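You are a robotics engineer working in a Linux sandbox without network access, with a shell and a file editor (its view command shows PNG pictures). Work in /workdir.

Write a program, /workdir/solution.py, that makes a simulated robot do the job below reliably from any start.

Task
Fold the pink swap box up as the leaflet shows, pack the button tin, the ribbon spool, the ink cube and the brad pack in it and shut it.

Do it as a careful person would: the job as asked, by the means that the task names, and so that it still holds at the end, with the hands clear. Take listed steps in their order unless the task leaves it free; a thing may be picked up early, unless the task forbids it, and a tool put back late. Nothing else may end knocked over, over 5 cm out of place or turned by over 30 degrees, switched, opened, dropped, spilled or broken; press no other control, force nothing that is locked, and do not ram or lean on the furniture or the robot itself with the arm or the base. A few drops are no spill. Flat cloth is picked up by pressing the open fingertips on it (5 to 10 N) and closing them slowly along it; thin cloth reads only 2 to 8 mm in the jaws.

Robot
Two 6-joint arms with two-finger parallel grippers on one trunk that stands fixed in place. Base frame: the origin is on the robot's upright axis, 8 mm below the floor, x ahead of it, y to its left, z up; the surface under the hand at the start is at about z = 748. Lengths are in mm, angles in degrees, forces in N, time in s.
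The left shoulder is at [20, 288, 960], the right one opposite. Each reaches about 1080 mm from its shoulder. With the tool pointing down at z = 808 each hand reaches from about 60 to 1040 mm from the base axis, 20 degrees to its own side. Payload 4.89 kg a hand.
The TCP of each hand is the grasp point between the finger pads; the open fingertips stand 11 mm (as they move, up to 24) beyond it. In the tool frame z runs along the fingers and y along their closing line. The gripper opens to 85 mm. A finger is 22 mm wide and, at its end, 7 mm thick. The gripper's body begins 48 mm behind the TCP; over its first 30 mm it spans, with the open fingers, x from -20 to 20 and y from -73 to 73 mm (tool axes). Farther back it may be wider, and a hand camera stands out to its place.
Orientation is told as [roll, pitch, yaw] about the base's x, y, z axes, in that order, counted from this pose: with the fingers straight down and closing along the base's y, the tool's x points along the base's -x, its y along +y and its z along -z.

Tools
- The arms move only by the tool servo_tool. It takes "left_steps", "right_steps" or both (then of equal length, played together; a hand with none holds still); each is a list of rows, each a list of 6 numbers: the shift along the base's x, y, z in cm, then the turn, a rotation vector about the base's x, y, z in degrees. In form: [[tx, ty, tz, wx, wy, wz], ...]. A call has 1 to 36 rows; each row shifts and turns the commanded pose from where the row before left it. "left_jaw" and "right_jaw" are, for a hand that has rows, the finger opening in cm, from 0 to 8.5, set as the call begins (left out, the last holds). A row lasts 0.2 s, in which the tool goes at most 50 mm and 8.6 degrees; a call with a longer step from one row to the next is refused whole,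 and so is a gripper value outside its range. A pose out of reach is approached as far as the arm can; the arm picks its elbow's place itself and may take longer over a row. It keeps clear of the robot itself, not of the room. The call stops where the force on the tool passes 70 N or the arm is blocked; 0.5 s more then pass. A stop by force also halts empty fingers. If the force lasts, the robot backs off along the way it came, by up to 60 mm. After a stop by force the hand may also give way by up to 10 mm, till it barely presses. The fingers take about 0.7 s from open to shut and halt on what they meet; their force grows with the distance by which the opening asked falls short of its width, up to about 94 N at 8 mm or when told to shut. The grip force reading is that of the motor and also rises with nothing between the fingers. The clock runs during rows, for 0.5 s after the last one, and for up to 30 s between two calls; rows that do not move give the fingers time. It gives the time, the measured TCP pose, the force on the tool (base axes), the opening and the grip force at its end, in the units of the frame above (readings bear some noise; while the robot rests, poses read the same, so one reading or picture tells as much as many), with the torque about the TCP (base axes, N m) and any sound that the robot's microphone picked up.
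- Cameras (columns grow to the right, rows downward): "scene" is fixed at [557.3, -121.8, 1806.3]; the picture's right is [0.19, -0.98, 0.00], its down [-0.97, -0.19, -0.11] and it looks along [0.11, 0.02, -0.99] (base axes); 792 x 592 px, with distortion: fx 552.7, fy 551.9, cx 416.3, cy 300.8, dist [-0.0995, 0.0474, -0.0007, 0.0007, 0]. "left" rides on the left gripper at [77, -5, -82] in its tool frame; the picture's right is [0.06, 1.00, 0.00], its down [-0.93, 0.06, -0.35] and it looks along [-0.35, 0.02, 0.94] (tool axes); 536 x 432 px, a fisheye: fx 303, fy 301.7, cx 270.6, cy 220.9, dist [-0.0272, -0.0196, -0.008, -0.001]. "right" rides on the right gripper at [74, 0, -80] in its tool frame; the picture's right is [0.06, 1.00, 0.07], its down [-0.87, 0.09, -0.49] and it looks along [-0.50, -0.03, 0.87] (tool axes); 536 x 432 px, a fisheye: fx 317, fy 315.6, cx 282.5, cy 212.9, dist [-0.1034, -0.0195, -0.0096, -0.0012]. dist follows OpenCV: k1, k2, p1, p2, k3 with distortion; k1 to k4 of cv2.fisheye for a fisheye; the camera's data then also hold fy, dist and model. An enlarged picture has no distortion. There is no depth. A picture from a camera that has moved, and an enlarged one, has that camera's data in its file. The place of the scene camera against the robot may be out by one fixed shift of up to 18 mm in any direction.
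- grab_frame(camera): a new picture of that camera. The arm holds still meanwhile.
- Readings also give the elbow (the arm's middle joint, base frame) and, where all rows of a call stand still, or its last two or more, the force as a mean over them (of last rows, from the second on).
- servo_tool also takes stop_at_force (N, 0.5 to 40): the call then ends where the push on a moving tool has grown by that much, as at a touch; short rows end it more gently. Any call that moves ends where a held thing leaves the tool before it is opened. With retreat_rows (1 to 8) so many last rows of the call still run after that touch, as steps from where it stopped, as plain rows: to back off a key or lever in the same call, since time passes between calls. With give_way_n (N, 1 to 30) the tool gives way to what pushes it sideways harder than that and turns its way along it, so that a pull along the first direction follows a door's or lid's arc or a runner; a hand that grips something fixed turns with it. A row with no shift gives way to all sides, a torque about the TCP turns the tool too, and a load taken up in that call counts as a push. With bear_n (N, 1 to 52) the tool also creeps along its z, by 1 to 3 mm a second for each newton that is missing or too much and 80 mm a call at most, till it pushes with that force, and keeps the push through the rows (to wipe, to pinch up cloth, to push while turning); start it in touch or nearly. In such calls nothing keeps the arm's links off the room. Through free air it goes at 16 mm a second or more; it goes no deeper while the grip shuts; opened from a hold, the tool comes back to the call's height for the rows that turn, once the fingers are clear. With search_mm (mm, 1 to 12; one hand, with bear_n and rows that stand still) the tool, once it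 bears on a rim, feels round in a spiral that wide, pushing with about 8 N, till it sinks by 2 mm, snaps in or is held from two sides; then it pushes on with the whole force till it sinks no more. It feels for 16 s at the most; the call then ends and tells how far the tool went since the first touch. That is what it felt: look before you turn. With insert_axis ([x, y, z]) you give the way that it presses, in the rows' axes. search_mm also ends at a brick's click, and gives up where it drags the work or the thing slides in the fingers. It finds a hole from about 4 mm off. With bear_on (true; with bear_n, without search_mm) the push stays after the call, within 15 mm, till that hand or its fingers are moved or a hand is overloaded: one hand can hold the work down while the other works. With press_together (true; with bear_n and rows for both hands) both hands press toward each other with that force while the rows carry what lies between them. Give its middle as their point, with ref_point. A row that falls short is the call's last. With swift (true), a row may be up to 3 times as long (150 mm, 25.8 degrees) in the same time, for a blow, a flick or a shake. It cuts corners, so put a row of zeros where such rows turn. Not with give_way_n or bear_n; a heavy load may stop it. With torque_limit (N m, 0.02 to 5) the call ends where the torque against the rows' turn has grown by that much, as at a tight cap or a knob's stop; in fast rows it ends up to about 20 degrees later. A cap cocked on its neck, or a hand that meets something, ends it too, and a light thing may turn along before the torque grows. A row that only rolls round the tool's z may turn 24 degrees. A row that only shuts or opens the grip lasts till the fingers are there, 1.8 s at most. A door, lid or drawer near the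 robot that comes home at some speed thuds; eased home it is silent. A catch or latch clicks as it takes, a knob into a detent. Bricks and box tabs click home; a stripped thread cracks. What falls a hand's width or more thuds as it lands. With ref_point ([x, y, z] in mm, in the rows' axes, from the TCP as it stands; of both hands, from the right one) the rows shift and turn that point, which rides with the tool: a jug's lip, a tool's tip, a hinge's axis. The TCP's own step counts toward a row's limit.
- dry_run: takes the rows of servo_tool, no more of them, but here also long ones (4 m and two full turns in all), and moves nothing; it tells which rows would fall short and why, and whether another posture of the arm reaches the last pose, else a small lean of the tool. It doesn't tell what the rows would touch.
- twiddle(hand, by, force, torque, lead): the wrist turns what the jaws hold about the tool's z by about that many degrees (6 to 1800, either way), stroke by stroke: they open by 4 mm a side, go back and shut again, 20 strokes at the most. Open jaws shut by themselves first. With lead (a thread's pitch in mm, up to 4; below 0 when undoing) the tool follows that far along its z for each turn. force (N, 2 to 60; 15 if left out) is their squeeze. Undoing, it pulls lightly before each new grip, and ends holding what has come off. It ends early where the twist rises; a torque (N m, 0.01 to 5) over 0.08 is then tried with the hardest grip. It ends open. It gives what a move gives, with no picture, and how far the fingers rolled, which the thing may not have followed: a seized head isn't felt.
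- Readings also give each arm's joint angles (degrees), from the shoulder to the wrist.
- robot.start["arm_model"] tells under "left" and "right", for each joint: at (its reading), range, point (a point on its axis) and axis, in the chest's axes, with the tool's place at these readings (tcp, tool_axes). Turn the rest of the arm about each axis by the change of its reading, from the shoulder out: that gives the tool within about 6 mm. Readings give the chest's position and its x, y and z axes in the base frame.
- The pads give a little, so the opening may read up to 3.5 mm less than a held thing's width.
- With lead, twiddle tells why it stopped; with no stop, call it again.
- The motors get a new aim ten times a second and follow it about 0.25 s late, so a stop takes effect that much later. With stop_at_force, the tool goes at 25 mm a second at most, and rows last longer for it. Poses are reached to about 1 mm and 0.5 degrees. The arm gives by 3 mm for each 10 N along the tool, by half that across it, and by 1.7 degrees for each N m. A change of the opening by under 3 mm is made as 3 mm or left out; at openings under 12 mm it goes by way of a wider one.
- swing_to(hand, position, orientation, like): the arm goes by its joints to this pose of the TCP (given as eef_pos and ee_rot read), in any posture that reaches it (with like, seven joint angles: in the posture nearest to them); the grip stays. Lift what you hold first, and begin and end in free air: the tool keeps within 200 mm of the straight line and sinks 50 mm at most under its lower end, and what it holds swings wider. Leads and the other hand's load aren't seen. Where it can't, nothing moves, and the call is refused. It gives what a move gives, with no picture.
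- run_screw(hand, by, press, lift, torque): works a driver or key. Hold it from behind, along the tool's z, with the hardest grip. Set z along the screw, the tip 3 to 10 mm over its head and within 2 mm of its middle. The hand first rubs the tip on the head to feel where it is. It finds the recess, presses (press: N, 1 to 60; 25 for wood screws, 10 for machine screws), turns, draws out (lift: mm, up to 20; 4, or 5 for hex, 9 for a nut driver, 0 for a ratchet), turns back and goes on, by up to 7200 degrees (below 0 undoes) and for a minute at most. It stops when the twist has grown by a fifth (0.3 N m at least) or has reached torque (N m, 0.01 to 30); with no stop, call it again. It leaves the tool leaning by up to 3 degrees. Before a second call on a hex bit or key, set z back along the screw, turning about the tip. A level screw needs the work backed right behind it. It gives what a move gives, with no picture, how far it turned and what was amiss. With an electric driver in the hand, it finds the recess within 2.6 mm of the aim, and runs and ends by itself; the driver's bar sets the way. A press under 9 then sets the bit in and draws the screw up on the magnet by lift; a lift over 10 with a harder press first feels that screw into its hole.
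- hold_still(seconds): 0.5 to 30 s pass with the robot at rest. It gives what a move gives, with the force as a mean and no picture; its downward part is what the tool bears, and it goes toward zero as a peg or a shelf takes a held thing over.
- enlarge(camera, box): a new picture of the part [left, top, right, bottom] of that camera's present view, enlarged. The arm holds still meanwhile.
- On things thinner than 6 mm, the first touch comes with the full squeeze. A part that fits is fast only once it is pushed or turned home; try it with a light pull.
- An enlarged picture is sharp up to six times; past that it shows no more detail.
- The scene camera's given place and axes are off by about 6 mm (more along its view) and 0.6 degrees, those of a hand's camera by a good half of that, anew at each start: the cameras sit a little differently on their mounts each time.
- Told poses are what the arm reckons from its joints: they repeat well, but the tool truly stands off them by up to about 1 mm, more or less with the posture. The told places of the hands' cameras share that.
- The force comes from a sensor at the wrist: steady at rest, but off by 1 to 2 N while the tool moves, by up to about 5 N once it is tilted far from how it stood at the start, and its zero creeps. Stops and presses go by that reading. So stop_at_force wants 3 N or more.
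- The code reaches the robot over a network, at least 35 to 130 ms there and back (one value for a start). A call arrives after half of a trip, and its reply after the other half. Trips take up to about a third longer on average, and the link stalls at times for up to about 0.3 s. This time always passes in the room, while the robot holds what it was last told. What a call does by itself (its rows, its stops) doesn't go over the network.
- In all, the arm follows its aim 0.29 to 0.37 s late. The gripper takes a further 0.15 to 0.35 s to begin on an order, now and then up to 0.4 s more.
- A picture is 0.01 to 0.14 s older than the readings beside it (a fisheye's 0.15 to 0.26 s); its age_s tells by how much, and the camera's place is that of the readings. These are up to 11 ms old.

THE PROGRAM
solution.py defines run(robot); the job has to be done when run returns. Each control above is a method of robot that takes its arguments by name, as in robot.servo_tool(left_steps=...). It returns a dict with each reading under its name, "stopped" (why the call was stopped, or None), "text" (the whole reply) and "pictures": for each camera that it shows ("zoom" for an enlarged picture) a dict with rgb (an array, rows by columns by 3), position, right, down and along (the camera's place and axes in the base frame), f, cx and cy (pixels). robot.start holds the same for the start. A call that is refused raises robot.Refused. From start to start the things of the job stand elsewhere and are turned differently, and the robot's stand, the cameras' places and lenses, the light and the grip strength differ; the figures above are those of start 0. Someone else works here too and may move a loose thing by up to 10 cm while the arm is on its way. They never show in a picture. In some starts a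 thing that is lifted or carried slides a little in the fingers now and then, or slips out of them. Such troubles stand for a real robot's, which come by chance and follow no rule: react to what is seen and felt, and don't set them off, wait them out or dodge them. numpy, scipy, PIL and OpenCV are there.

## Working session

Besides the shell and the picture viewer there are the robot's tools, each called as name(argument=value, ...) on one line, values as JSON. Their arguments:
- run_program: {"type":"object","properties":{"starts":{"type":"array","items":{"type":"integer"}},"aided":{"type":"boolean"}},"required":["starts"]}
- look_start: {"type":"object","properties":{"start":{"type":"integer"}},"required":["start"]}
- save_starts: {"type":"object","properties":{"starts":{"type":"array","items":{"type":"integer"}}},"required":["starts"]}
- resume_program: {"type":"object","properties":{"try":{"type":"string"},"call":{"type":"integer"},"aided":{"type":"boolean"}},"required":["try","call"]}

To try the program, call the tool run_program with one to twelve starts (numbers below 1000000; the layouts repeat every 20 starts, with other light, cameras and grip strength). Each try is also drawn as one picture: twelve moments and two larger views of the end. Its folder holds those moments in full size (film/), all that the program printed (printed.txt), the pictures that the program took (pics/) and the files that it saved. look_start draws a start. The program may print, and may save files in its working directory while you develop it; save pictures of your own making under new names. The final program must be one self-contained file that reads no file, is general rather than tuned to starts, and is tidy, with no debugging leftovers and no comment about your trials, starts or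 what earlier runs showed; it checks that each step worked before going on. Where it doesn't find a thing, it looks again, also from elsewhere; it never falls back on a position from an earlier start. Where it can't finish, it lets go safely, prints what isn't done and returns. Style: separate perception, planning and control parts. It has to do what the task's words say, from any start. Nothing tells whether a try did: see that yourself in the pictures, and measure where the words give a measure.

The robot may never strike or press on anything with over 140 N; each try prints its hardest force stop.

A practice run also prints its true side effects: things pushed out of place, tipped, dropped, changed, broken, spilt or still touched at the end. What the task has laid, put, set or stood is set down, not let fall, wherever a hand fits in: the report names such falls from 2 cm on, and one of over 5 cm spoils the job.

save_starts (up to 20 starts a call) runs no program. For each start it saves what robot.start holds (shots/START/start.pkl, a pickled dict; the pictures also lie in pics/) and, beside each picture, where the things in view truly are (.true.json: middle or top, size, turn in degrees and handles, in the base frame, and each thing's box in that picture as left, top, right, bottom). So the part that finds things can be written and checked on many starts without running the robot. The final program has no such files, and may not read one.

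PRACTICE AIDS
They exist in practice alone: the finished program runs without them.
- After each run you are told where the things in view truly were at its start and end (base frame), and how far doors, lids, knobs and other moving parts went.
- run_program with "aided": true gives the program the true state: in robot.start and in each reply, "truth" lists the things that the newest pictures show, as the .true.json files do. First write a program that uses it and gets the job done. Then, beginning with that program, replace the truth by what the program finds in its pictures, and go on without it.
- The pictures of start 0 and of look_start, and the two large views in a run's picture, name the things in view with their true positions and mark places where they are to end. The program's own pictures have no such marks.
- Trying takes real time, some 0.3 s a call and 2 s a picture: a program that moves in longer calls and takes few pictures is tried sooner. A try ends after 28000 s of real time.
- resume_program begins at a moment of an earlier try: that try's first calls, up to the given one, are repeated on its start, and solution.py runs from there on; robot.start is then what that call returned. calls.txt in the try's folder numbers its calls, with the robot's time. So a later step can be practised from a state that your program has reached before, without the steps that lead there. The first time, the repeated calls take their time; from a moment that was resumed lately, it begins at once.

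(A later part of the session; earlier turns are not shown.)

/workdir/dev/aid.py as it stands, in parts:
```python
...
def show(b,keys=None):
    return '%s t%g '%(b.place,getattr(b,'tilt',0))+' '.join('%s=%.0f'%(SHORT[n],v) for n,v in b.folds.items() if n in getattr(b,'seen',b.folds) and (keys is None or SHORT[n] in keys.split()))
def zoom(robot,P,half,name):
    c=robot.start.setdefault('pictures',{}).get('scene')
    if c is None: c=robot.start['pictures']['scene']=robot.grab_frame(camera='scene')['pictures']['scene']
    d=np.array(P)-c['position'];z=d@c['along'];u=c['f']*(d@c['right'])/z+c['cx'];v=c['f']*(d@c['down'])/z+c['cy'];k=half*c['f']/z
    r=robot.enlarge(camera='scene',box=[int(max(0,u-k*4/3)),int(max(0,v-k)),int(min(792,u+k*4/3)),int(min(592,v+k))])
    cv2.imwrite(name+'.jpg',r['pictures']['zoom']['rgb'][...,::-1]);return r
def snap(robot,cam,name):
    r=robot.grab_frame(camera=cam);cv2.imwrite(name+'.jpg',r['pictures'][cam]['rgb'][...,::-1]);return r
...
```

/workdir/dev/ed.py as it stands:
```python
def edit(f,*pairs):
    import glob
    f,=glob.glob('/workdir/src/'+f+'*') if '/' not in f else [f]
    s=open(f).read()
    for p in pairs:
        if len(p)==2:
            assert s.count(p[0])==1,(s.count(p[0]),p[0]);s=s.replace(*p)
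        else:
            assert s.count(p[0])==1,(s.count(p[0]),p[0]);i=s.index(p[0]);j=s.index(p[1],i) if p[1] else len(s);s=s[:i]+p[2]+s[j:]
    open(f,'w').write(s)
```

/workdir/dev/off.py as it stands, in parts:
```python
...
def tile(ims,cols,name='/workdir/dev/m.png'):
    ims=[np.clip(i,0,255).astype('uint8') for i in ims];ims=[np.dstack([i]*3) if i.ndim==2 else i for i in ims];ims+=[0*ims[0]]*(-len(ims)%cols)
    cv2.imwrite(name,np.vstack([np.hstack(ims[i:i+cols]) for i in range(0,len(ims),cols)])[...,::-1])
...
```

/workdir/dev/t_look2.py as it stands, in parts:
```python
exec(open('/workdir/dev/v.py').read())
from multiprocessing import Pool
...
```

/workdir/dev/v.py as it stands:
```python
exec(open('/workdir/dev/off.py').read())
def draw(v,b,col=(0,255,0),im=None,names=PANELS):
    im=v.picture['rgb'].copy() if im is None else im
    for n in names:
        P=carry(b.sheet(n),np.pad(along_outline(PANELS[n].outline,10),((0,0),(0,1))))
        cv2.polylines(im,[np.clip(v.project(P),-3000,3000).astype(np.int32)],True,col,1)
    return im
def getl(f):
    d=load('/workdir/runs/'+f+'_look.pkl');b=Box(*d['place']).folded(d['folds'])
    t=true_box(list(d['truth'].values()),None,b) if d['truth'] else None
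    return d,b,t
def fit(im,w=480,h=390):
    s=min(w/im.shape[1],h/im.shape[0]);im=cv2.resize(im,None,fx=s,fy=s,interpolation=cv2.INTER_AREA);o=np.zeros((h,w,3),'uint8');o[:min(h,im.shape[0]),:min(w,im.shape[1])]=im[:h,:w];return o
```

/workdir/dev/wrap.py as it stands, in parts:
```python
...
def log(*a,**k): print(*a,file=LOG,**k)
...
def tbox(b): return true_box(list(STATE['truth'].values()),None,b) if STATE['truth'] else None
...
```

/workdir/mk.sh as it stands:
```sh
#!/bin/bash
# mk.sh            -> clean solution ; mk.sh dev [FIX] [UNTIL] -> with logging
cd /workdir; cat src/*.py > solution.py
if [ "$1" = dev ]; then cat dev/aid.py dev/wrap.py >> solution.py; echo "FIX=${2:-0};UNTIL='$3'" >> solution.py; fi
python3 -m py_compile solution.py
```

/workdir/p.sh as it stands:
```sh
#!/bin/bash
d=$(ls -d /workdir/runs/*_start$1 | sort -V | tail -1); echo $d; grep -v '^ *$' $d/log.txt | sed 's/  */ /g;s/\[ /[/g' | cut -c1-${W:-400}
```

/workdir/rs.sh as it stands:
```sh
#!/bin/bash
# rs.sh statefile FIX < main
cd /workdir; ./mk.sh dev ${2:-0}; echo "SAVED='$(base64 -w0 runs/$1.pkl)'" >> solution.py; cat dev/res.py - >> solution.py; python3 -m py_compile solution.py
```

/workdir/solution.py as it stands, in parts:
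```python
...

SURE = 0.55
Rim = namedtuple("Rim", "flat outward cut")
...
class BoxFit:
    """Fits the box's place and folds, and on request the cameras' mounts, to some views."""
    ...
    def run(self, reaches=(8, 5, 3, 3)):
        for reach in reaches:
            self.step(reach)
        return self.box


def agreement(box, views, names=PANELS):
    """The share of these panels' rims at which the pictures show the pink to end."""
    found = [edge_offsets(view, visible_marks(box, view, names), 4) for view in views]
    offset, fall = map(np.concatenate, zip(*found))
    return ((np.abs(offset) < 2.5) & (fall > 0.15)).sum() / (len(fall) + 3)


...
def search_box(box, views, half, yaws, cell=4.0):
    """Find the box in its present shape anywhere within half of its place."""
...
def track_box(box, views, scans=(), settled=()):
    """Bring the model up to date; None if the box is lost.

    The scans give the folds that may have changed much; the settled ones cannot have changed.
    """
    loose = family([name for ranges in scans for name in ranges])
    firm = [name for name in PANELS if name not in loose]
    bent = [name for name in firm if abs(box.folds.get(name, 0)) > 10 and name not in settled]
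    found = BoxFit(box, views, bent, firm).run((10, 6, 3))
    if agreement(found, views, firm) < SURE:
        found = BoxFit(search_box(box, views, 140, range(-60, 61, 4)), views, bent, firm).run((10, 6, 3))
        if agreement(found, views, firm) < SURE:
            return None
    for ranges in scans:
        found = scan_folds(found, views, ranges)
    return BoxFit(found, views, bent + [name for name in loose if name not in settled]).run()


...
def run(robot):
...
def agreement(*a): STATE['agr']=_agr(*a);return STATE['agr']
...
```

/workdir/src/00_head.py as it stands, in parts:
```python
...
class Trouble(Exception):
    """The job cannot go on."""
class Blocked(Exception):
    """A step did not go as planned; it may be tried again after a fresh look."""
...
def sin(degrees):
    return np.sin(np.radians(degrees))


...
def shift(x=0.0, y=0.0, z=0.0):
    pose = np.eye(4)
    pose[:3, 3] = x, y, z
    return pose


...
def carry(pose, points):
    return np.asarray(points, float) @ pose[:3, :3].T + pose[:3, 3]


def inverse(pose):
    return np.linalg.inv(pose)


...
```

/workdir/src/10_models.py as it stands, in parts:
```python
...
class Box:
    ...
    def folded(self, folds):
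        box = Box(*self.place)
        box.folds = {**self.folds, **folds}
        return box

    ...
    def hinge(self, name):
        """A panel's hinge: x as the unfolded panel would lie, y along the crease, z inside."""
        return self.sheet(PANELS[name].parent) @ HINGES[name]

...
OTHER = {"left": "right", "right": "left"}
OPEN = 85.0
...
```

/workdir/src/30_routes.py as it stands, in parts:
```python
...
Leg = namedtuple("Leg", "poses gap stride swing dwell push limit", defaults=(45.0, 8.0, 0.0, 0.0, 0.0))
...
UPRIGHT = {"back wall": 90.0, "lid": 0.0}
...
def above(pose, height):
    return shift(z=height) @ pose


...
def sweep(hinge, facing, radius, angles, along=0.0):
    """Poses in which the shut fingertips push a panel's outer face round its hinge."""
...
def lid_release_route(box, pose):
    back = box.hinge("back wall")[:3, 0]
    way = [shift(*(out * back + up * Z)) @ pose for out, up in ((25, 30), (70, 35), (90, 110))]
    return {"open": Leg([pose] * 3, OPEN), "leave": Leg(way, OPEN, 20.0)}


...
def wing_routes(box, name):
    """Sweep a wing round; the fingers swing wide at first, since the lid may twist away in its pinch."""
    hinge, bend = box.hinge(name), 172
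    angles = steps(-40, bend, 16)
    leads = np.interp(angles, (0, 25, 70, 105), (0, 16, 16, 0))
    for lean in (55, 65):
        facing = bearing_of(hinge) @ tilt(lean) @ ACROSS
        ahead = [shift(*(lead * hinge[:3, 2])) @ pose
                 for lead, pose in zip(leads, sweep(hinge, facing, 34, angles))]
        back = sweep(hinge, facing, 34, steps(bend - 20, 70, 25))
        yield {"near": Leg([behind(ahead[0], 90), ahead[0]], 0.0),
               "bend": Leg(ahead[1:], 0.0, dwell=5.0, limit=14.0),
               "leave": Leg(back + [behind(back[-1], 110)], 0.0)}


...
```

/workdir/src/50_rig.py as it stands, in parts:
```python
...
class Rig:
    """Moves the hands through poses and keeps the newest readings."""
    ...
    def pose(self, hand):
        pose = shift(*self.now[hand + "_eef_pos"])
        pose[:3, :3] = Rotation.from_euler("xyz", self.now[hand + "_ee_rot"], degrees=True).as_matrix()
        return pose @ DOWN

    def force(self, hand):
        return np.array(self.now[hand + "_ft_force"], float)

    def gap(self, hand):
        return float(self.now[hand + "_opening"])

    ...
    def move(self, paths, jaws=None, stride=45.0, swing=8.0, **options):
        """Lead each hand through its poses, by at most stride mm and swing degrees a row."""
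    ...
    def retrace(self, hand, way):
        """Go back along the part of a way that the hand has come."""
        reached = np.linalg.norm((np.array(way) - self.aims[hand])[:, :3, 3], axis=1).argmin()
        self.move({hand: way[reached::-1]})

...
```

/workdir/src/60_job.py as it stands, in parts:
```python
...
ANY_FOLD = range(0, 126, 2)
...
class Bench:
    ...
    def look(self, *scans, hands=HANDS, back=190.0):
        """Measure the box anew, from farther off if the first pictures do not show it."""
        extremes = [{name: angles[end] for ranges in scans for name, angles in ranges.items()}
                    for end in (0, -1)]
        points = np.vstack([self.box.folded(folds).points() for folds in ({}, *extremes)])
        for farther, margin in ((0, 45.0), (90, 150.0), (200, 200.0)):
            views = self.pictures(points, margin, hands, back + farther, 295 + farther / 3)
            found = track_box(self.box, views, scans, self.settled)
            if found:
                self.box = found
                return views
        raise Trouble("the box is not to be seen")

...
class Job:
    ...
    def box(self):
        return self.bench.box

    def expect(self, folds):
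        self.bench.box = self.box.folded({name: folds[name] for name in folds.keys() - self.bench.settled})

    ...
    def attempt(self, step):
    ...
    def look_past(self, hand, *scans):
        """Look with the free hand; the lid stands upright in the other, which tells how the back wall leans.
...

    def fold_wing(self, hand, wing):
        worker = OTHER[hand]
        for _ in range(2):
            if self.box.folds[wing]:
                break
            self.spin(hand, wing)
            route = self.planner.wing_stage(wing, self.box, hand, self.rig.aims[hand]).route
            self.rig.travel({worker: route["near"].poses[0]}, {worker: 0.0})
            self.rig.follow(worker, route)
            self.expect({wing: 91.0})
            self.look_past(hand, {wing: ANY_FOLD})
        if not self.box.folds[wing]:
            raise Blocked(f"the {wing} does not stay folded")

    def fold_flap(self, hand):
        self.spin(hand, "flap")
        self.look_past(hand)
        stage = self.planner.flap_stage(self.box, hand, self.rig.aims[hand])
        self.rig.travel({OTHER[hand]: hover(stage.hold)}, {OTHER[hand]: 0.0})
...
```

```bash
cd /workdir && ./rs.sh 088_start102/state_217 <<'E'
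def main(job):
    f=Rig.follow;K=[0]
    def follow(s,h,route,*n):
        if 'bend' in route and route['bend'].limit==14:
            f(s,h,route,'near');b=job.box;o=OTHER[h]
            for k,p in enumerate(route['bend'].poses):
                s.move({h:[p]});K[0]+=1;snap(s.robot,o,'o%02d'%K[0]);zoom(s.robot,b.hinge('lid')[:3,3]+(0,0,80),170,'s%02d'%K[0]);t=tbox(b)
                log('\n',k,(b.pose[:3,:3].T@s.force(h)).round(1),'T',(b.pose[:3,:3].T@s.now[o+'_ft_torque']*100).round(),'g%.1f/%.0f'%(s.gap(o),s.now[o+'_grasp_force']),t and (carry(inverse(b.pose),t.place[:3]),t.place[3]-b.place[3],show(t,'lw rw l bw').split(']')[1]),end='')
                if np.linalg.norm(s.force(h))>14: break
            raise Trouble('end')
        f(s,h,route,*n)
    Rig.follow=follow
    with contextlib.suppress(Trouble): job.attempt(job.todo[0][1])
E
```

```text
(no output)
```

resume_program(try="088_start102", call=217, aided=true)

```text
start 102: the program ran to its end; ended at 450 s after 56 calls; force stops 0; side effects: swap lid is still touched; swap flap is still touched; swap left dust is still touched; picture: runs/092_start102/film.png
truly, at the start (base frame, mm): pink swap box middle [619.0, 73.0, 750.0], turned -22.0 degrees; button tin middle [644.0, -370.0, 765.0], turned 70.0 degrees; pink swap box inside top [620.0, 75.0, 752.0], turned -22.0 degrees; ribbon spool middle [596.0, -256.0, 764.0], turned -110.0 degrees; ink cube middle [679.0, -313.0, 765.0], turned 156.0 degrees; brad pack middle [579.0, -330.0, 764.0], turned -95.0 degrees; pink swap box front wall middle [579.0, -26.0, 750.0], turned to -0.0 degrees (shut 90.0, open 0.0); pink swap box wall top middle [568.0, -52.0, 750.0], turned to -0.0 degrees (shut 90.0, open 0.0); pink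 swap box left front ear middle [470.0, 18.0, 750.0], turned to -0.0 degrees (shut 90.0, open 0.0); pink swap box left side middle [511.0, 117.0, 750.0], turned to 0.0 degrees (shut 90.0, open 0.0); pink swap box inner wall middle [557.0, -78.0, 750.0], turned to -0.0 degrees (shut 90.0, open 0.0); supplies board middle [641.0, -311.0, 752.0], turned 66.0 degrees; pink swap box right front ear middle [686.0, -71.0, 750.0], turned to -0.0 degrees (shut 90.0, open 0.0); pink swap box right side middle [727.0, 29.0, 750.0], turned to 0.0 degrees (shut 90.0, open 0.0); pink swap box back wall middle [659.0, 172.0, 750.0], turned to -0.0 degrees (shut 90.0, open 0.0); pink swap box left back ear middle [551.0, 215.0, 750.0], turned to 0.0 degrees (shut 90.0, open 0.0)
truly, at the end (base frame, mm): pink swap box middle [681.0, 81.0, 756.0], turned 25.0 degrees; button tin middle [644.0, -370.0, 765.0], turned 70.0 degrees; pink swap box inside top [681.0, 82.0, 757.0], turned 25.0 degrees; ribbon spool middle [596.0, -256.0, 764.0], turned -110.0 degrees; ink cube middle [679.0, -313.0, 765.0], turned 156.0 degrees; brad pack middle [579.0, -330.0, 764.0], turned -95.0 degrees; pink swap box lid flap middle [620.0, 179.0, 972.0], turned to 3.0 degrees (shut 90.0, open 0.0); pink swap box left lid wing middle [551.0, 122.0, 874.0], turned to 73.7 degrees (shut 90.0, open 0.0); pink swap box lid middle [627.0, 178.0, 875.0], turned to 28.0 degrees (shut 90.0, open 0.0); pink swap box left back ear middle [589.0, 124.0, 777.0], turned to 89.3 degrees (shut 90.0, open 0.0); pink swap box right lid wing middle [723.0, 223.0, 885.0], turned to 0.0 degrees (shut 90.0, open 0.0); pink swap box left side middle [597.0, 41.0, 775.0], turned to 90.0 degrees (shut 90.0, open 0.0); pink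 swap box back wall middle [640.0, 166.0, 777.0], turned to 59.0 degrees (shut 90.0, open 0.0); pink swap box left front ear middle [657.0, -17.0, 777.0], turned to 89.6 degrees (shut 90.0, open 0.0); pink swap box right side middle [763.0, 119.0, 787.0], turned to 90.0 degrees (shut 90.0, open 0.0); pink swap box wall top middle [712.0, 8.0, 806.0], turned to 91.2 degrees (shut 90.0, open 0.0)
truly, parts that move: pink swap box front wall turns from 90 (shut) to 0 (open) degrees: -0 at the start, -0 to 90.5 on the way, 89.4 at the end; pink swap box wall top turns from 90 (shut) to 0 (open) degrees: -0 at the start, -0 to 98.2 on the way, 91.2 at the end; pink swap box left front ear turns from 90 (shut) to 0 (open) degrees: -0 at the start, -73 to 147.3 on the way, 89.6 at the end; pink swap box left side turns from 90 (shut) to 0 (open) degrees: 0 at the start, 0 to 159.1 on the way, 90 at the end; pink swap box inner wall turns from 90 (shut) to 0 (open) degrees: -0 at the start, -0 to 109.7 on the way, 88 at the end; pink swap box right front ear turns from 90 (shut) to 0 (open) degrees: -0 at the start, -72 to 148.7 on the way, 89.6 at the end; pink swap box right side turns from 90 (shut) to 0 (open) degrees: 0 at the start, 0 to 158.9 on the way, 90 at the end; pink swap box back wall turns from 90 (shut) to 0 (open) degrees: -0 at the start, -0.2 to 83.4 on the way, 59 at the end
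```

```bash
cd /workdir && cat runs/092_start102/log.txt | sed 's/np.float64//g;s/array//g' | tr -s ' ' | cut -c1-200; python3 - <<'E'
exec(open('/workdir/dev/v.py').read())
F=sorted(glob.glob('runs/092_start102/s??.jpg'));n=len(F);K=[2,5,7,n-3,n-2,n-1]
tile([fit(cv2.imread(F[k])[...,::-1],400,300) for k in K]+[fit(cv2.imread(F[k].replace('/s0','/o0').replace('/s1','/o1'))[...,::-1],400,300) for k in K[-3:]],3)
E
```

```text
# shape_lid t=388 c0 spin l lw 38 30 spin l rw 36 -105 spin l f 35 -15 gl 1.2 0.94 stage 39 press r 34N l: [-1 0 0] tow 0.7mm -6N grip 16N dwell 7N 34N f=-3 l=10 bw=83
 L1 0.86 fw=90 wt=90 iw=90 bw=61 l=29 ls=90 rs=90 lfe=90 rfe=90 lbe=90 rbe=87
 spin l lw 38 30 l: [1 1 2] r:near [-1 3 -1] t0 bw=63 l=26 f=0 lbe=89 rbe=88 
 0 [ 0.2 4.4 -1.2] T [ 2. 6. -2.] g2.9/16 (([-0.9, -0.2, -0.4]), (-360.7082033811437), ' t0 bw=63 l=26 lw=0 rw=0')
 1 [-0.3 4.1 -0.1] T [ 4. 0. -1.] g2.9/15 (([-0.9, -0.2, -0.4]), (-360.7082033811437), ' t0 bw=63 l=26 lw=0 rw=0')
 2 [ 0.7 6.6 -0.7] T [-26. -25. 20.] g3.2/15 (([ 1.8, -2. , -0.4]), (-359.24925045112195), ' t0 bw=63 l=26 lw=6 rw=0')
 3 [0.6 8.3 0.1] T [-29. -29. 44.] g5.8/18 (([13.9, -4. , -0.4]), (-352.81273748205166), ' t0 bw=62 l=26 lw=10 rw=0')
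 4 [-2.1 7.9 -0.2] T [-32. -21. 52.] g7.6/20 (([22.4, -2.5, -0.4]), (-348.56378073341955), ' t0 bw=62 l=26 lw=12 rw=0')
 5 [-4.3 8. 0.3] T [-27. -27. 56.] g8.6/20 (([30.6, -0.8, -0.4]), (-345.1561264818633), ' t0 bw=63 l=26 lw=14 rw=0')
 6 [-6.4 6.7 -1.5] T [-27. -39. 60.] g10.1/20 (([38.6, 1.1, -0.4]), (-341.5729171835554), ' t1 bw=63 l=26 lw=15 rw=0')
 7 [-6.3 6.2 -2.1] T [-27. -34. 61.] g11.2/20 (([44.2, 2.7, -0.4]), (-339.2197805793032), ' t1 bw=63 l=25 lw=13 rw=0')
 8 [-9.4 7.1 -1.2] T [-35. -52. 77.] g12.2/20 (([50.8, 1.3, -0.4]), (-337.41752316658193), ' t1 bw=62 l=24 lw=29 rw=0')
 9 [-8.3 4.7 -2.3] T [-23. -38. 48.] g11.2/20 (([48.4, 2. , -0.4]), (-339.76894064389836), ' t2 bw=61 l=26 lw=61 rw=0')
 10 [-13.7 4.6 -3.6] T [-32. -66. 51.] g10.1/20 (([50.1, -1.1, -0.4]), (-343.28131215338385), ' t4 bw=59 l=28 lw=74 rw=0')
```

View /workdir/dev/m.png

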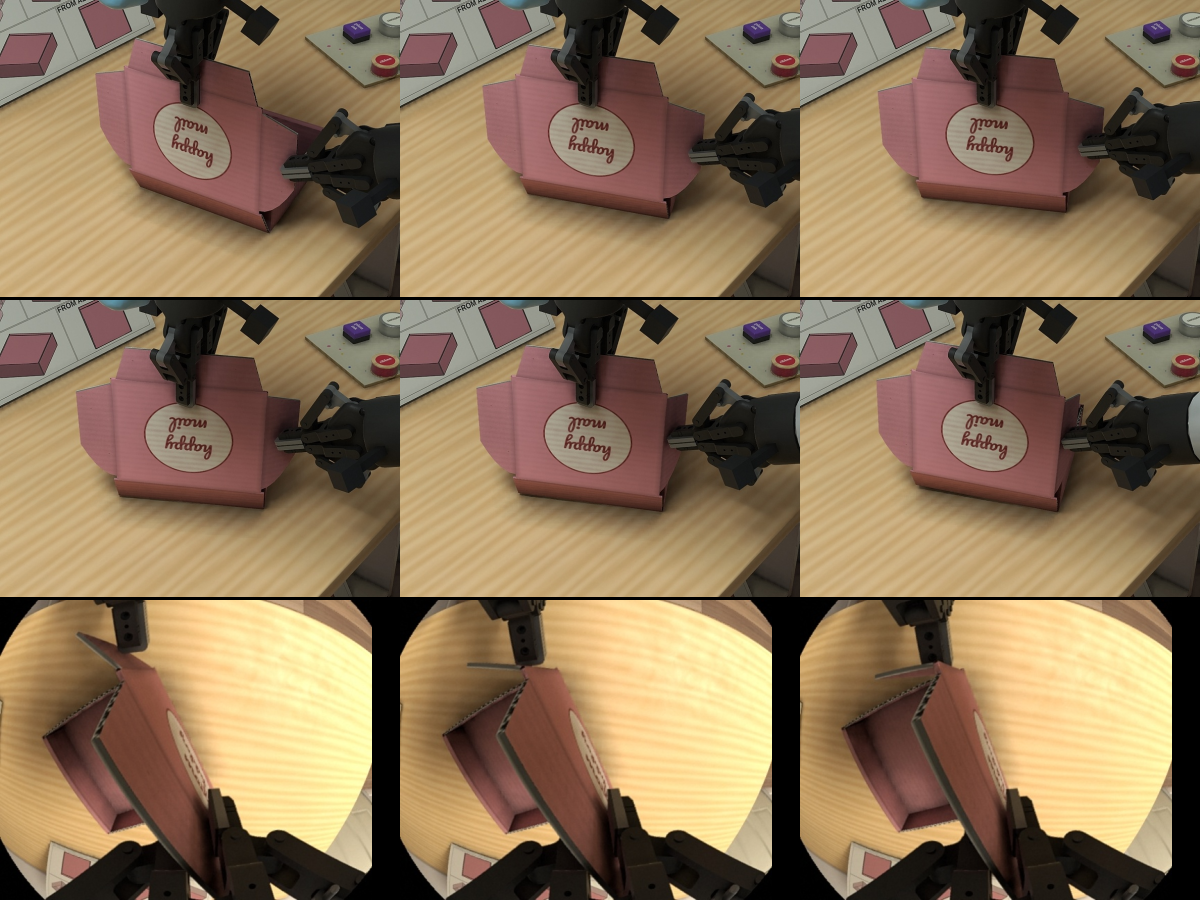

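```bash
cd /workdir && python3 - <<'E'
exec(open('dev/ed.py').read())
edit('30',('''    back = box.hinge("back wall")[:3, 0]
    way = [shift(*(out * back + up * Z)) @ pose for out, up in ((25, 30), (70, 35), (90, 110))]
    return {"open": Leg([pose] * 3, OPEN), "leave": Leg(way, OPEN, 20.0)}
''','''    """Follow the lid back while opening by degrees; let go at once, its spring would shove the box away."""
    def following(lean):
        leaning = box.folded({name: box.folds[name] * (1 - lean / 90) for name in UPRIGHT})
        return shift(*(leaning.hinge("flap") - box.hinge("flap"))[:3, 3]) @ pose

    legs = {f"lean {lean}": Leg([following(lean)] * 2, 4 + 65 * sin(lean)) for lean in (9, 18, 27, 36)}
    return {**legs, "leave": Leg([following(36), above(following(36), 90)], OPEN, 20.0)}
'''))
edit('60',('''    def fold_wing(self, hand, wing):
        worker = OTHER[hand]
        for _ in range(2):
''','''    def fold_wing(self, hand, wing):
        """A stiff crease may twist the lid in a weak pinch and stop the sweep; next time it is softer."""
        worker = OTHER[hand]
        for _ in range(3):
'''),('''            self.rig.follow(worker, route)
            self.expect({wing: 91.0})
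            self.look_past(hand, {wing: ANY_FOLD})
''','''            try:
                self.rig.follow(worker, route)
            except Blocked:
                self.rig.retrace(worker, route["near"].poses + route["bend"].poses)
                self.look_past(hand, {wing: ANY_FOLD})
                self.expect({wing: 0.0})
            else:
                self.expect({wing: 91.0})
                self.look_past(hand, {wing: ANY_FOLD})
'''))
E
./rs.sh 088_start102/state_217 <<'E'
def main(job):
    ff=job.fold_wing;K=[0]
    def fw(h,w):
        ff(h,w)
        if w=='right wing' and not K[0]: K[0]=1;raise Blocked('test')
    job.fold_wing=fw
    with contextlib.suppress(Trouble): job.attempt(job.todo[0][1])
E
```

```text
(no output)
```

resume_program(try="088_start102", call=217, aided=true)

```text
start 102: the program ran to its end; ended at 456 s after 34 calls; force stops 0; side effects: swap lid is still touched; swap flap is still touched; picture: runs/093_start102/film.png
truly, at the start (base frame, mm): pink swap box middle [619.0, 73.0, 750.0], turned -22.0 degrees; button tin middle [644.0, -370.0, 765.0], turned 70.0 degrees; pink swap box inside top [620.0, 75.0, 752.0], turned -22.0 degrees; ribbon spool middle [596.0, -256.0, 764.0], turned -110.0 degrees; ink cube middle [679.0, -313.0, 765.0], turned 156.0 degrees; brad pack middle [579.0, -330.0, 764.0], turned -95.0 degrees; pink swap box front wall middle [579.0, -26.0, 750.0], turned to -0.0 degrees (shut 90.0, open 0.0); pink swap box wall top middle [568.0, -52.0, 750.0], turned to -0.0 degrees (shut 90.0, open 0.0); pink swap box left front ear middle [470.0, 18.0, 750.0], turned to -0.0 degrees (shut 90.0, open 0.0); pink swap box left side middle [511.0, 117.0, 750.0], turned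 to 0.0 degrees (shut 90.0, open 0.0); pink swap box inner wall middle [557.0, -78.0, 750.0], turned to -0.0 degrees (shut 90.0, open 0.0); supplies board middle [641.0, -311.0, 752.0], turned 66.0 degrees; pink swap box right front ear middle [686.0, -71.0, 750.0], turned to -0.0 degrees (shut 90.0, open 0.0); pink swap box right side middle [727.0, 29.0, 750.0], turned to 0.0 degrees (shut 90.0, open 0.0); pink swap box back wall middle [659.0, 172.0, 750.0], turned to -0.0 degrees (shut 90.0, open 0.0); pink swap box left back ear middle [551.0, 215.0, 750.0], turned to 0.0 degrees (shut 90.0, open 0.0)
truly, at the end (base frame, mm): pink swap box middle [660.0, 70.0, 759.0], turned 9.0 degrees; button tin middle [644.0, -370.0, 765.0], turned 70.0 degrees; pink swap box inside top [660.0, 71.0, 761.0], turned 9.0 degrees; ribbon spool middle [596.0, -256.0, 764.0], turned -110.0 degrees; ink cube middle [679.0, -313.0, 765.0], turned 156.0 degrees; brad pack middle [579.0, -330.0, 764.0], turned -95.0 degrees; pink swap box lid flap middle [621.0, 179.0, 973.0], turned to 1.4 degrees (shut 90.0, open 0.0); pink swap box lid middle [630.0, 179.0, 876.0], turned to 33.6 degrees (shut 90.0, open 0.0); pink swap box left lid wing middle [531.0, 151.0, 870.0], turned to 35.5 degrees (shut 90.0, open 0.0); pink swap box right lid wing middle [735.0, 196.0, 890.0], turned to 0.0 degrees (shut 90.0, open 0.0); pink swap box back wall middle [643.0, 164.0, 780.0], turned to 55.0 degrees (shut 90.0, open 0.0); pink swap box left back ear middle [583.0, 137.0, 778.0], turned to 89.2 degrees (shut 90.0, open 0.0); pink swap box right back ear middle [707.0, 158.0, 791.0], turned to 87.5 degrees (shut 90.0, open 0.0); pink swap box left side middle [568.0, 55.0, 775.0], turned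 to 90.0 degrees (shut 90.0, open 0.0); pink swap box right side middle [748.0, 84.0, 794.0], turned to 90.0 degrees (shut 90.0, open 0.0); pink swap box wall top middle [668.0, -9.0, 809.0], turned to 91.2 degrees (shut 90.0, open 0.0)
truly, parts that move: pink swap box front wall turns from 90 (shut) to 0 (open) degrees: -0 at the start, -0 to 89.4 on the way, 89.4 at the end; pink swap box wall top turns from 90 (shut) to 0 (open) degrees: -0 at the start, -0 to 91.2 on the way, 91.2 at the end; pink swap box left front ear turns from 90 (shut) to 0 (open) degrees: -0 at the start, -0 to 89.6 on the way, 89.6 at the end; pink swap box left side turns from 90 (shut) to 0 (open) degrees: 0 at the start, 0 to 90 on the way, 90 at the end; pink swap box inner wall turns from 90 (shut) to 0 (open) degrees: -0 at the start, -0 to 88 on the way, 88 at the end; pink swap box right front ear turns from 90 (shut) to 0 (open) degrees: -0 at the start, -0 to -0 on the way, -0 at the end; pink swap box right side turns from 90 (shut) to 0 (open) degrees: 0 at the start, 0 to 90 on the way, 90 at the end; pink swap box back wall turns from 90 (shut) to 0 (open) degrees: -0 at the start, -0 to 82.3 on the way, 55 at the end
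```

```bash
cd /workdir && W=900 ./p.sh 102 | cut -c1-400
```

```text
/workdir/runs/093_start102
# shape_lid t=388 c0 spin l lw 38 30 spin l rw 36 -105 spin l f 35 -15 gl 0.9 0.95 stage 39 press r 32N l: [-1 0 0] tow -0.4mm -5N grip 16N dwell 4N 32N f=-3 l=11 bw=82
 L1 0.86 fw=90 wt=90 iw=90 bw=61 l=29 ls=90 rs=90 lfe=90 rfe=90 lbe=90 rbe=87
 spin l lw 38 30 l: [0 -1 1] r: [-3 6 -2] 
 L2 None None None
 L3 None None None
 L4 None None None
```

```bash
cd /workdir && python3 - <<'E'
exec(open('dev/ed.py').read())
edit('60',('''        """A stiff crease may twist the lid in a weak pinch and stop the sweep; next time it is softer."""
        worker = OTHER[hand]
        for _ in range(3):
''','''        worker = OTHER[hand]
        for _ in range(2):
'''),('''                self.look_past(hand, {wing: ANY_FOLD})
                self.expect({wing: 0.0})
            else:
                self.expect({wing: 91.0})
                self.look_past(hand, {wing: ANY_FOLD})
''','''                raise
            self.expect({wing: 91.0})
            self.look_past(hand, {wing: ANY_FOLD})
'''),('raise Trouble("the box is not to be seen")','raise Blocked("the box is not to be seen")'))
E
./rs.sh 088_start102/state_217 <<'E'
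def main(job):
    with contextlib.suppress(Trouble): job.attempt(job.todo[0][1])
E
```

```text
(no output)
```

resume_program(try="088_start102", call=217, aided=true)

```text
start 102: the program ran to its end; ended at 685 s after 134 calls; force stops 0; side effects: none; picture: runs/094_start102/film.png
truly, at the start (base frame, mm): pink swap box middle [619.0, 73.0, 750.0], turned -22.0 degrees; button tin middle [644.0, -370.0, 765.0], turned 70.0 degrees; pink swap box inside top [620.0, 75.0, 752.0], turned -22.0 degrees; ribbon spool middle [596.0, -256.0, 764.0], turned -110.0 degrees; ink cube middle [679.0, -313.0, 765.0], turned 156.0 degrees; brad pack middle [579.0, -330.0, 764.0], turned -95.0 degrees; pink swap box front wall middle [579.0, -26.0, 750.0], turned to -0.0 degrees (shut 90.0, open 0.0); pink swap box wall top middle [568.0, -52.0, 750.0], turned to -0.0 degrees (shut 90.0, open 0.0); pink swap box left front ear middle [470.0, 18.0, 750.0], turned to -0.0 degrees (shut 90.0, open 0.0); pink swap box left side middle [511.0, 117.0, 750.0], turned to 0.0 degrees (shut 90.0, open 0.0); pink swap box inner wall middle [557.0, -78.0, 750.0], turned to -0.0 degrees (shut 90.0, open 0.0); supplies board middle [641.0, -311.0, 752.0], turned 66.0 degrees; pink swap box right front ear middle [686.0, -71.0, 750.0], turned to -0.0 degrees (shut 90.0, open 0.0); pink swap box right side middle [727.0, 29.0, 750.0], turned to 0.0 degrees (shut 90.0, open 0.0); pink swap box back wall middle [659.0, 172.0, 750.0], turned to -0.0 degrees (shut 90.0, open 0.0); pink swap box left back ear middle [551.0, 215.0, 750.0], turned to 0.0 degrees (shut 90.0, open 0.0)
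truly, at the end (base frame, mm): pink swap box middle [632.0, 75.0, 750.0], turned 176.0 degrees; button tin middle [644.0, -370.0, 765.0], turned 70.0 degrees; pink swap box inside top [631.0, 73.0, 752.0], turned 176.0 degrees; ribbon spool middle [596.0, -256.0, 764.0], turned -110.0 degrees; ink cube middle [679.0, -313.0, 765.0], turned 156.0 degrees; brad pack middle [579.0, -330.0, 764.0], turned -95.0 degrees; pink swap box lid flap middle [616.0, -176.0, 876.0], turned to 62.8 degrees (shut 90.0, open 0.0); pink swap box right lid wing middle [535.0, -103.0, 829.0], turned to 96.4 degrees (shut 90.0, open 0.0); pink swap box lid middle [619.0, -116.0, 812.0], turned to 14.3 degrees (shut 90.0, open 0.0); pink swap box left lid wing middle [704.0, -113.0, 829.0], turned to 98.3 degrees (shut 90.0, open 0.0); pink swap box right back ear middle [563.0, -1.0, 775.0], turned to 87.1 degrees (shut 90.0, open 0.0); pink swap box wall top middle [636.0, 153.0, 800.0], turned to 91.2 degrees (shut 90.0, open 0.0); pink swap box right side middle [540.0, 80.0, 775.0], turned to 90.0 degrees (shut 90.0, open 0.0); pink swap box front wall middle [637.0, 156.0, 775.0], turned to 89.4 degrees (shut 90.0, open 0.0); pink swap box back wall middle [625.0, -30.0, 759.0], turned to 20.6 degrees (shut 90.0, open 0.0); pink swap box inner wall middle [636.0, 149.0, 775.0], turned to 88.0 degrees (shut 90.0, open 0.0)
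truly, parts that move: pink swap box front wall turns from 90 (shut) to 0 (open) degrees: -0 at the start, -0 to 89.4 on the way, 89.4 at the end; pink swap box wall top turns from 90 (shut) to 0 (open) degrees: -0 at the start, -0 to 91.2 on the way, 91.2 at the end; pink swap box left front ear turns from 90 (shut) to 0 (open) degrees: -0 at the start, -0 to 89.6 on the way, 89.6 at the end; pink swap box left side turns from 90 (shut) to 0 (open) degrees: 0 at the start, 0 to 90 on the way, 90 at the end; pink swap box inner wall turns from 90 (shut) to 0 (open) degrees: -0 at the start, -0 to 88 on the way, 88 at the end; pink swap box right front ear turns from 90 (shut) to 0 (open) degrees: -0 at the start, -0 to 89.6 on the way, 89.6 at the end; pink swap box right side turns from 90 (shut) to 0 (open) degrees: 0 at the start, 0 to 90 on the way, 90 at the end; pink swap box back wall turns from 90 (shut) to 0 (open) degrees: -0 at the start, -0 to 83.7 on the way, 20.6 at the end
```

```bash
cd /workdir && W=900 ./p.sh 102 | cut -c1-400
```

```text
/workdir/runs/094_start102
# shape_lid t=388 c0 spin l lw 38 30 spin l rw 36 -105 spin l f 35 -15 gl 0.9 0.95 stage 39 press r 33N l: [-1 0 0] tow 1.1mm -4N grip 16N dwell 5N 33N f=-3 l=10 bw=83
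 L1 0.86 fw=90 wt=90 iw=90 bw=61 l=29(+4) ls=90 rs=90 lfe=90 rfe=90 lbe=90 rbe=87
 spin l lw 38 30 l: [0 0 0] r: [-3 8 -3] l: [0 0 0] BLOCKED stopped in row 13 (right hand): the force on the tool changed by as much as was asked; the commanded pose now lies on the row's line, as far along as the tool got
 L2 moved [14. -20. 4.] err [2.5 1.3 0.4 0.4] 0.92 bw=36 l=15 lw=35
# shape_lid 1 t=471 c40 spin l lw 39 0 spin l rw 35 -135 spin l f 35 15 gl 1.0 0.86 stage 39 press r 34N l: [-1 0 1] tow 0.2mm -5N grip 16N dwell 3N 34N f=-2 l=10 bw=82
 L3 0.91 bw=65 l=25 f=-2 lw=2(-33) rw=-1
 spin l lw 39 0 l: [0 0 0] dwell 3N 3N lw=168 r: [1 4 -1] 
 L4 0.94 lw=100
 spin l rw 35 -135 l: [0 1 0] r: [2 1 -2] 
 STOP@80 None ['left hand out of reach, approached as far as the arm can: row 3 (row 3: joint 3 at its end (1 is at the shoulder); short by 19.0 mm and 0.0 degrees)']
 l: [0 0 0] BLOCKED a pose was out of reach
 STOP@82 None ['left hand out of reach, approached as far as the arm can: row 1 (row 1: joint 3 at its end (1 is at the shoulder); short by 12.0 mm and 0.0 degrees)']
 L5 moved [-15. 19. -1.] 0.86 bw=35 l=15 f=1 lw=98 rw=36
# shape_lid 2 t=576 c86 spin r rw 37 -60 spin r f 35 -15 gl 1.0 0.87 stage 38 press l 34N r: [-1 0 2] tow -0.7mm -1N grip 16N dwell 35N 3N f=-3 l=10 bw=84
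 L6 err [0.8 2.4 0.5 -0.1] 0.86 bw=61 l=29(+4) f=-1 rw=17(-19)
 spin r rw 37 -60 r: [0 1 1] dwell 3N 4N rw=164 lw=98 l: [-1 0 1] 
 L7 err [2.4 2.1 0.5 -0.1] 0.89 bw=64 l=27 rw=92(-4)
 spin r f 35 0 r: [0 0 0] 
 L8 err [2.4 1.6 0.5 -0.1] 0.89 rw=89(-7)
 press l 34N dwell 32N 5N f=116 l=19 bw=8 rw=96 lw=98 r: [-2 -1 2] 
 L9 err [2.3 2. 0.4 0.1] 0.90 bw=20 l=15 f=63 rw=96
```

```bash
cd /workdir && python3 - <<'E'
exec(open('dev/ed.py').read())
edit('30',('''    leads = np.interp(angles, (0, 25, 70, 105), (0, 16, 16, 0))
''','''    leads = np.interp(angles, (0, 25, 70, 105), (0, 16, 16, 0))
    radii = np.interp(angles, (0, 20, 55, 100), (36, 38, 38, 34))
'''),('''        ahead = [shift(*(lead * hinge[:3, 2])) @ pose
                 for lead, pose in zip(leads, sweep(hinge, facing, 34, angles))]
''','''        ahead = [shift(*(lead * hinge[:3, 2])) @ sweep(hinge, facing, radius, [angle])[0]
                 for angle, lead, radius in zip(angles, leads, radii)]
'''))
E
./rs.sh 088_start102/state_217 <<'E'
def main(job):
    with contextlib.suppress(Trouble): job.attempt(job.todo[0][1])
E
```

```text
(no output)
```

resume_program(try="088_start102", call=217, aided=true)

```text
start 102: the program ran to its end; ended at 644 s after 130 calls; force stops 0; side effects: none; picture: runs/095_start102/film.png
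truly, at the start (base frame, mm): pink swap box middle [619.0, 73.0, 750.0], turned -22.0 degrees; button tin middle [644.0, -370.0, 765.0], turned 70.0 degrees; pink swap box inside top [620.0, 75.0, 752.0], turned -22.0 degrees; ribbon spool middle [596.0, -256.0, 764.0], turned -110.0 degrees; ink cube middle [679.0, -313.0, 765.0], turned 156.0 degrees; brad pack middle [579.0, -330.0, 764.0], turned -95.0 degrees; pink swap box front wall middle [579.0, -26.0, 750.0], turned to -0.0 degrees (shut 90.0, open 0.0); pink swap box wall top middle [568.0, -52.0, 750.0], turned to -0.0 degrees (shut 90.0, open 0.0); pink swap box left front ear middle [470.0, 18.0, 750.0], turned to -0.0 degrees (shut 90.0, open 0.0); pink swap box left side middle [511.0, 117.0, 750.0], turned to 0.0 degrees (shut 90.0, open 0.0); pink swap box inner wall middle [557.0, -78.0, 750.0], turned to -0.0 degrees (shut 90.0, open 0.0); supplies board middle [641.0, -311.0, 752.0], turned 66.0 degrees; pink swap box right front ear middle [686.0, -71.0, 750.0], turned to -0.0 degrees (shut 90.0, open 0.0); pink swap box right side middle [727.0, 29.0, 750.0], turned to 0.0 degrees (shut 90.0, open 0.0); pink swap box back wall middle [659.0, 172.0, 750.0], turned to -0.0 degrees (shut 90.0, open 0.0); pink swap box left back ear middle [551.0, 215.0, 750.0], turned to 0.0 degrees (shut 90.0, open 0.0)
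truly, at the end (base frame, mm): pink swap box middle [619.0, 68.0, 750.0], turned -142.0 degrees; button tin middle [644.0, -370.0, 765.0], turned 70.0 degrees; pink swap box inside top [620.0, 67.0, 752.0], turned -142.0 degrees; ribbon spool middle [596.0, -256.0, 764.0], turned -110.0 degrees; ink cube middle [679.0, -313.0, 765.0], turned 156.0 degrees; brad pack middle [579.0, -330.0, 764.0], turned -95.0 degrees; pink swap box right lid wing middle [659.0, -122.0, 837.0], turned to 96.4 degrees (shut 90.0, open 0.0); pink swap box wall top middle [571.0, 131.0, 800.0], turned to 91.2 degrees (shut 90.0, open 0.0); pink swap box right side middle [547.0, 13.0, 775.0], turned to 90.0 degrees (shut 90.0, open 0.0); pink swap box front wall middle [569.0, 133.0, 775.0], turned to 89.4 degrees (shut 90.0, open 0.0); pink swap box inner wall middle [574.0, 128.0, 775.0], turned to 88.0 degrees (shut 90.0, open 0.0); pink swap box right back ear middle [617.0, -33.0, 775.0], turned to 87.1 degrees (shut 90.0, open 0.0); pink swap box lid flap middle [765.0, -120.0, 890.0], turned to 63.8 degrees (shut 90.0, open 0.0); pink swap box lid middle [732.0, -78.0, 821.0], turned to 16.7 degrees (shut 90.0, open 0.0); pink swap box back wall middle [683.0, -14.0, 760.0], turned to 24.0 degrees (shut 90.0, open 0.0); pink swap box left side middle [692.0, 124.0, 775.0], turned to 90.0 degrees (shut 90.0, open 0.0)
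truly, parts that move: pink swap box front wall turns from 90 (shut) to 0 (open) degrees: -0 at the start, -0 to 89.4 on the way, 89.4 at the end; pink swap box wall top turns from 90 (shut) to 0 (open) degrees: -0 at the start, -0 to 91.2 on the way, 91.2 at the end; pink swap box left front ear turns from 90 (shut) to 0 (open) degrees: -0 at the start, -0 to 89.6 on the way, 89.6 at the end; pink swap box left side turns from 90 (shut) to 0 (open) degrees: 0 at the start, 0 to 90 on the way, 90 at the end; pink swap box inner wall turns from 90 (shut) to 0 (open) degrees: -0 at the start, -0 to 88 on the way, 88 at the end; pink swap box right front ear turns from 90 (shut) to 0 (open) degrees: -0 at the start, -0 to 89.6 on the way, 89.6 at the end; pink swap box right side turns from 90 (shut) to 0 (open) degrees: 0 at the start, 0 to 90 on the way, 90 at the end; pink swap box back wall turns from 90 (shut) to 0 (open) degrees: -0 at the start, -0 to 83.4 on the way, 24 at the end
```

```bash
cd /workdir && W=900 ./p.sh 102 | cut -c1-300; for s in 82 97 100 101 103 105; do grep -h "^# pack" runs/088_start$s/log.txt | grep -o "g[0-9.]*/[0-9]*N\|pack [a-z]*" | tr '\n' ' '; echo; done
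```

```text
/workdir/runs/095_start102
# shape_lid t=388 c0 spin l lw 38 30 spin l rw 36 -105 spin l f 35 -15 gl 0.8 0.95 stage 39 press r 32N l: [0 0 0] tow 1.0mm -5N grip 16N dwell 4N 33N f=-3 l=10 bw=83
 L1 0.86 fw=90 wt=90 iw=90 bw=62 l=29 ls=90 rs=90 lfe=90 rfe=90 lbe=90 rbe=87
 spin l lw 38 30 l: [1 0 -1] dwell 6N 4N lw=164 l=36 bw=54 r: [1 3 -2] 
 L2 None None None
 L3 None None None
 L4 None None None
 l: [0 0 0] BLOCKED the box is not to be seen
 L5 moved [1. -13. 0.] err [1.5 7.9 0.4 0. ] 0.62 bw=41 l=9(-7) f=10(+9) lw=95
# shape_lid 1 t=475 c46 spin l rw 36 -135 spin l f 35 15 gl 4.4 0.80 stage 37 press r 33N l: [-1 2 1] tow 2.5mm -3N grip 16N dwell 4N 33N f=-3 l=12 bw=80
 L6 err [2. 1.8 0.4 0.5] 0.91 bw=66 l=23 f=-0 lw=97 rw=-2
 spin l rw 36 -135 l: [1 0 0] dwell 5N 6N rw=165 l=34 lw=96 bw=56 r: [-2 -2 -2] 
 L7 None None None
 L8 None None None
 L9 None None None
 STOP@85 None ['left hand out of reach, approached as far as the arm can: row 5 (row 5: joint 3 at its end (1 is at the shoulder); short by 19.0 mm and 0.0 degrees)']
 l: [1 0 0] BLOCKED a pose was out of reach
 STOP@87 None ['left hand out of reach, approached as far as the arm can: row 1 (row 1: joint 3 at its end (1 is at the shoulder); short by 12.0 mm and 0.0 degrees)']
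 L10 moved [-16. 12. -1.] 0.90 bw=34 l=18 rw=97
# shape_lid 2 t=563 c91 spin r f 35 -15 gl 1.1 0.85 stage 39 press l 28N r: [-2 1 1] tow -2.6mm -4N grip 16N dwell 28N 5N l=10 bw=83
 L11 err [0.6 2.2 0.4 -0.2] 0.88 bw=61 l=27 f=7(+7)
 spin r f 35 -15 r: [-1 1 2] 
 L12 err [1.8 2.4 0.5 0.3] 0.80 bw=63 l=25 f=6(+6)
 press l 36N dwell 36N 2N f=116 l=16 rw=96 r: [-1 -1 0] 
 L13 err [2. 1.9 0.5 0. ] 0.88 bw=24 l=17 f=63 rw=95
pack button g47.6/6N g47.6/15N g47.6/15N g47.6/16N pack ribbon g40.4/1N g40.4/20N g40.4/20N g40.4/20N pack ink g31.6/6N g31.6/16N g31.6/16N g31.6/16N pack brad pack  g34.4/2N g34.0/12N g34.0/12N g34.0/12N 
pack button g45.6/1N g45.6/16N g45.6/16N g45.6/16N pack ribbon g40.0/4N g40.0/16N g40.0/16N g40.0/16N pack ink g35.2/5N g35.2/18N g35.2/18N g35.2/18N pack brad pack  g36.0/1N g35.6/12N g35.6/12N g35.6/12N 
pack button g48.5/2N g48.5/17N g48.5/17N g48.5/17N pack ribbon g44.4/2N g44.4/18N g44.4/18N g44.4/17N pack ink g31.7/2N g31.7/19N g31.7/19N g31.7/18N pack brad pack  g33.1/1N g33.1/6N g33.1/10N g32.9/14N g32.9/14N g32.9/14N 
pack button g48.4/2N g48.4/17N g48.4/17N g48.4/17N pack ribbon g38.0/3N g38.0/17N g38.0/17N g38.0/17N pack ink g34.8/2N g34.8/17N g34.8/17N g34.8/17N pack brad pack  g36.9/1N g36.4/5N g35.9/10N g35.9/17N g35.9/17N g35.9/17N 
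pack button g44.8/3N g44.8/18N g44.8/18N g44.8/18N pack ribbon g38.4/3N g38.4/17N g38.4/17N g38.4/17N pack ink g32.8/3N g32.8/17N g32.8/17N g32.8/17N pack brad pack  g31.2/2N g31.2/8N g31.2/11N g31.2/11N g31.2/11N 
pack button pack ribbon g40.0/2N g40.0/17N g40.0/17N g40.0/17N pack ink g32.9/2N g32.9/17N g32.9/17N g32.9/17N pack brad pack  g32.6/2N g31.8/7N g31.8/13N g31.8/13N g31.4/0N pack brad pack  
```

```bash
cd /workdir && python3 - <<'E'
exec(open('dev/ed.py').read())
edit('21',('''    if agreement(found, views, firm) < SURE:
        found = BoxFit(search_box(box, views, 140, range(-60, 61, 4)), views, bent, firm).run((10, 6, 3))
''','''    if agreement(found, views, firm) < CERTAIN:
        moved = BoxFit(search_box(box, views, 140, range(-60, 61, 4)), views, bent, firm).run((10, 6, 3))
        found = max(found, moved, key=lambda fit: agreement(fit, views, firm))
'''),('SURE = 0.55','SURE, CERTAIN = 0.55, 0.75'))
E
./mk.sh dev && grep -c CERTAIN solution.py
```

```text
2
```

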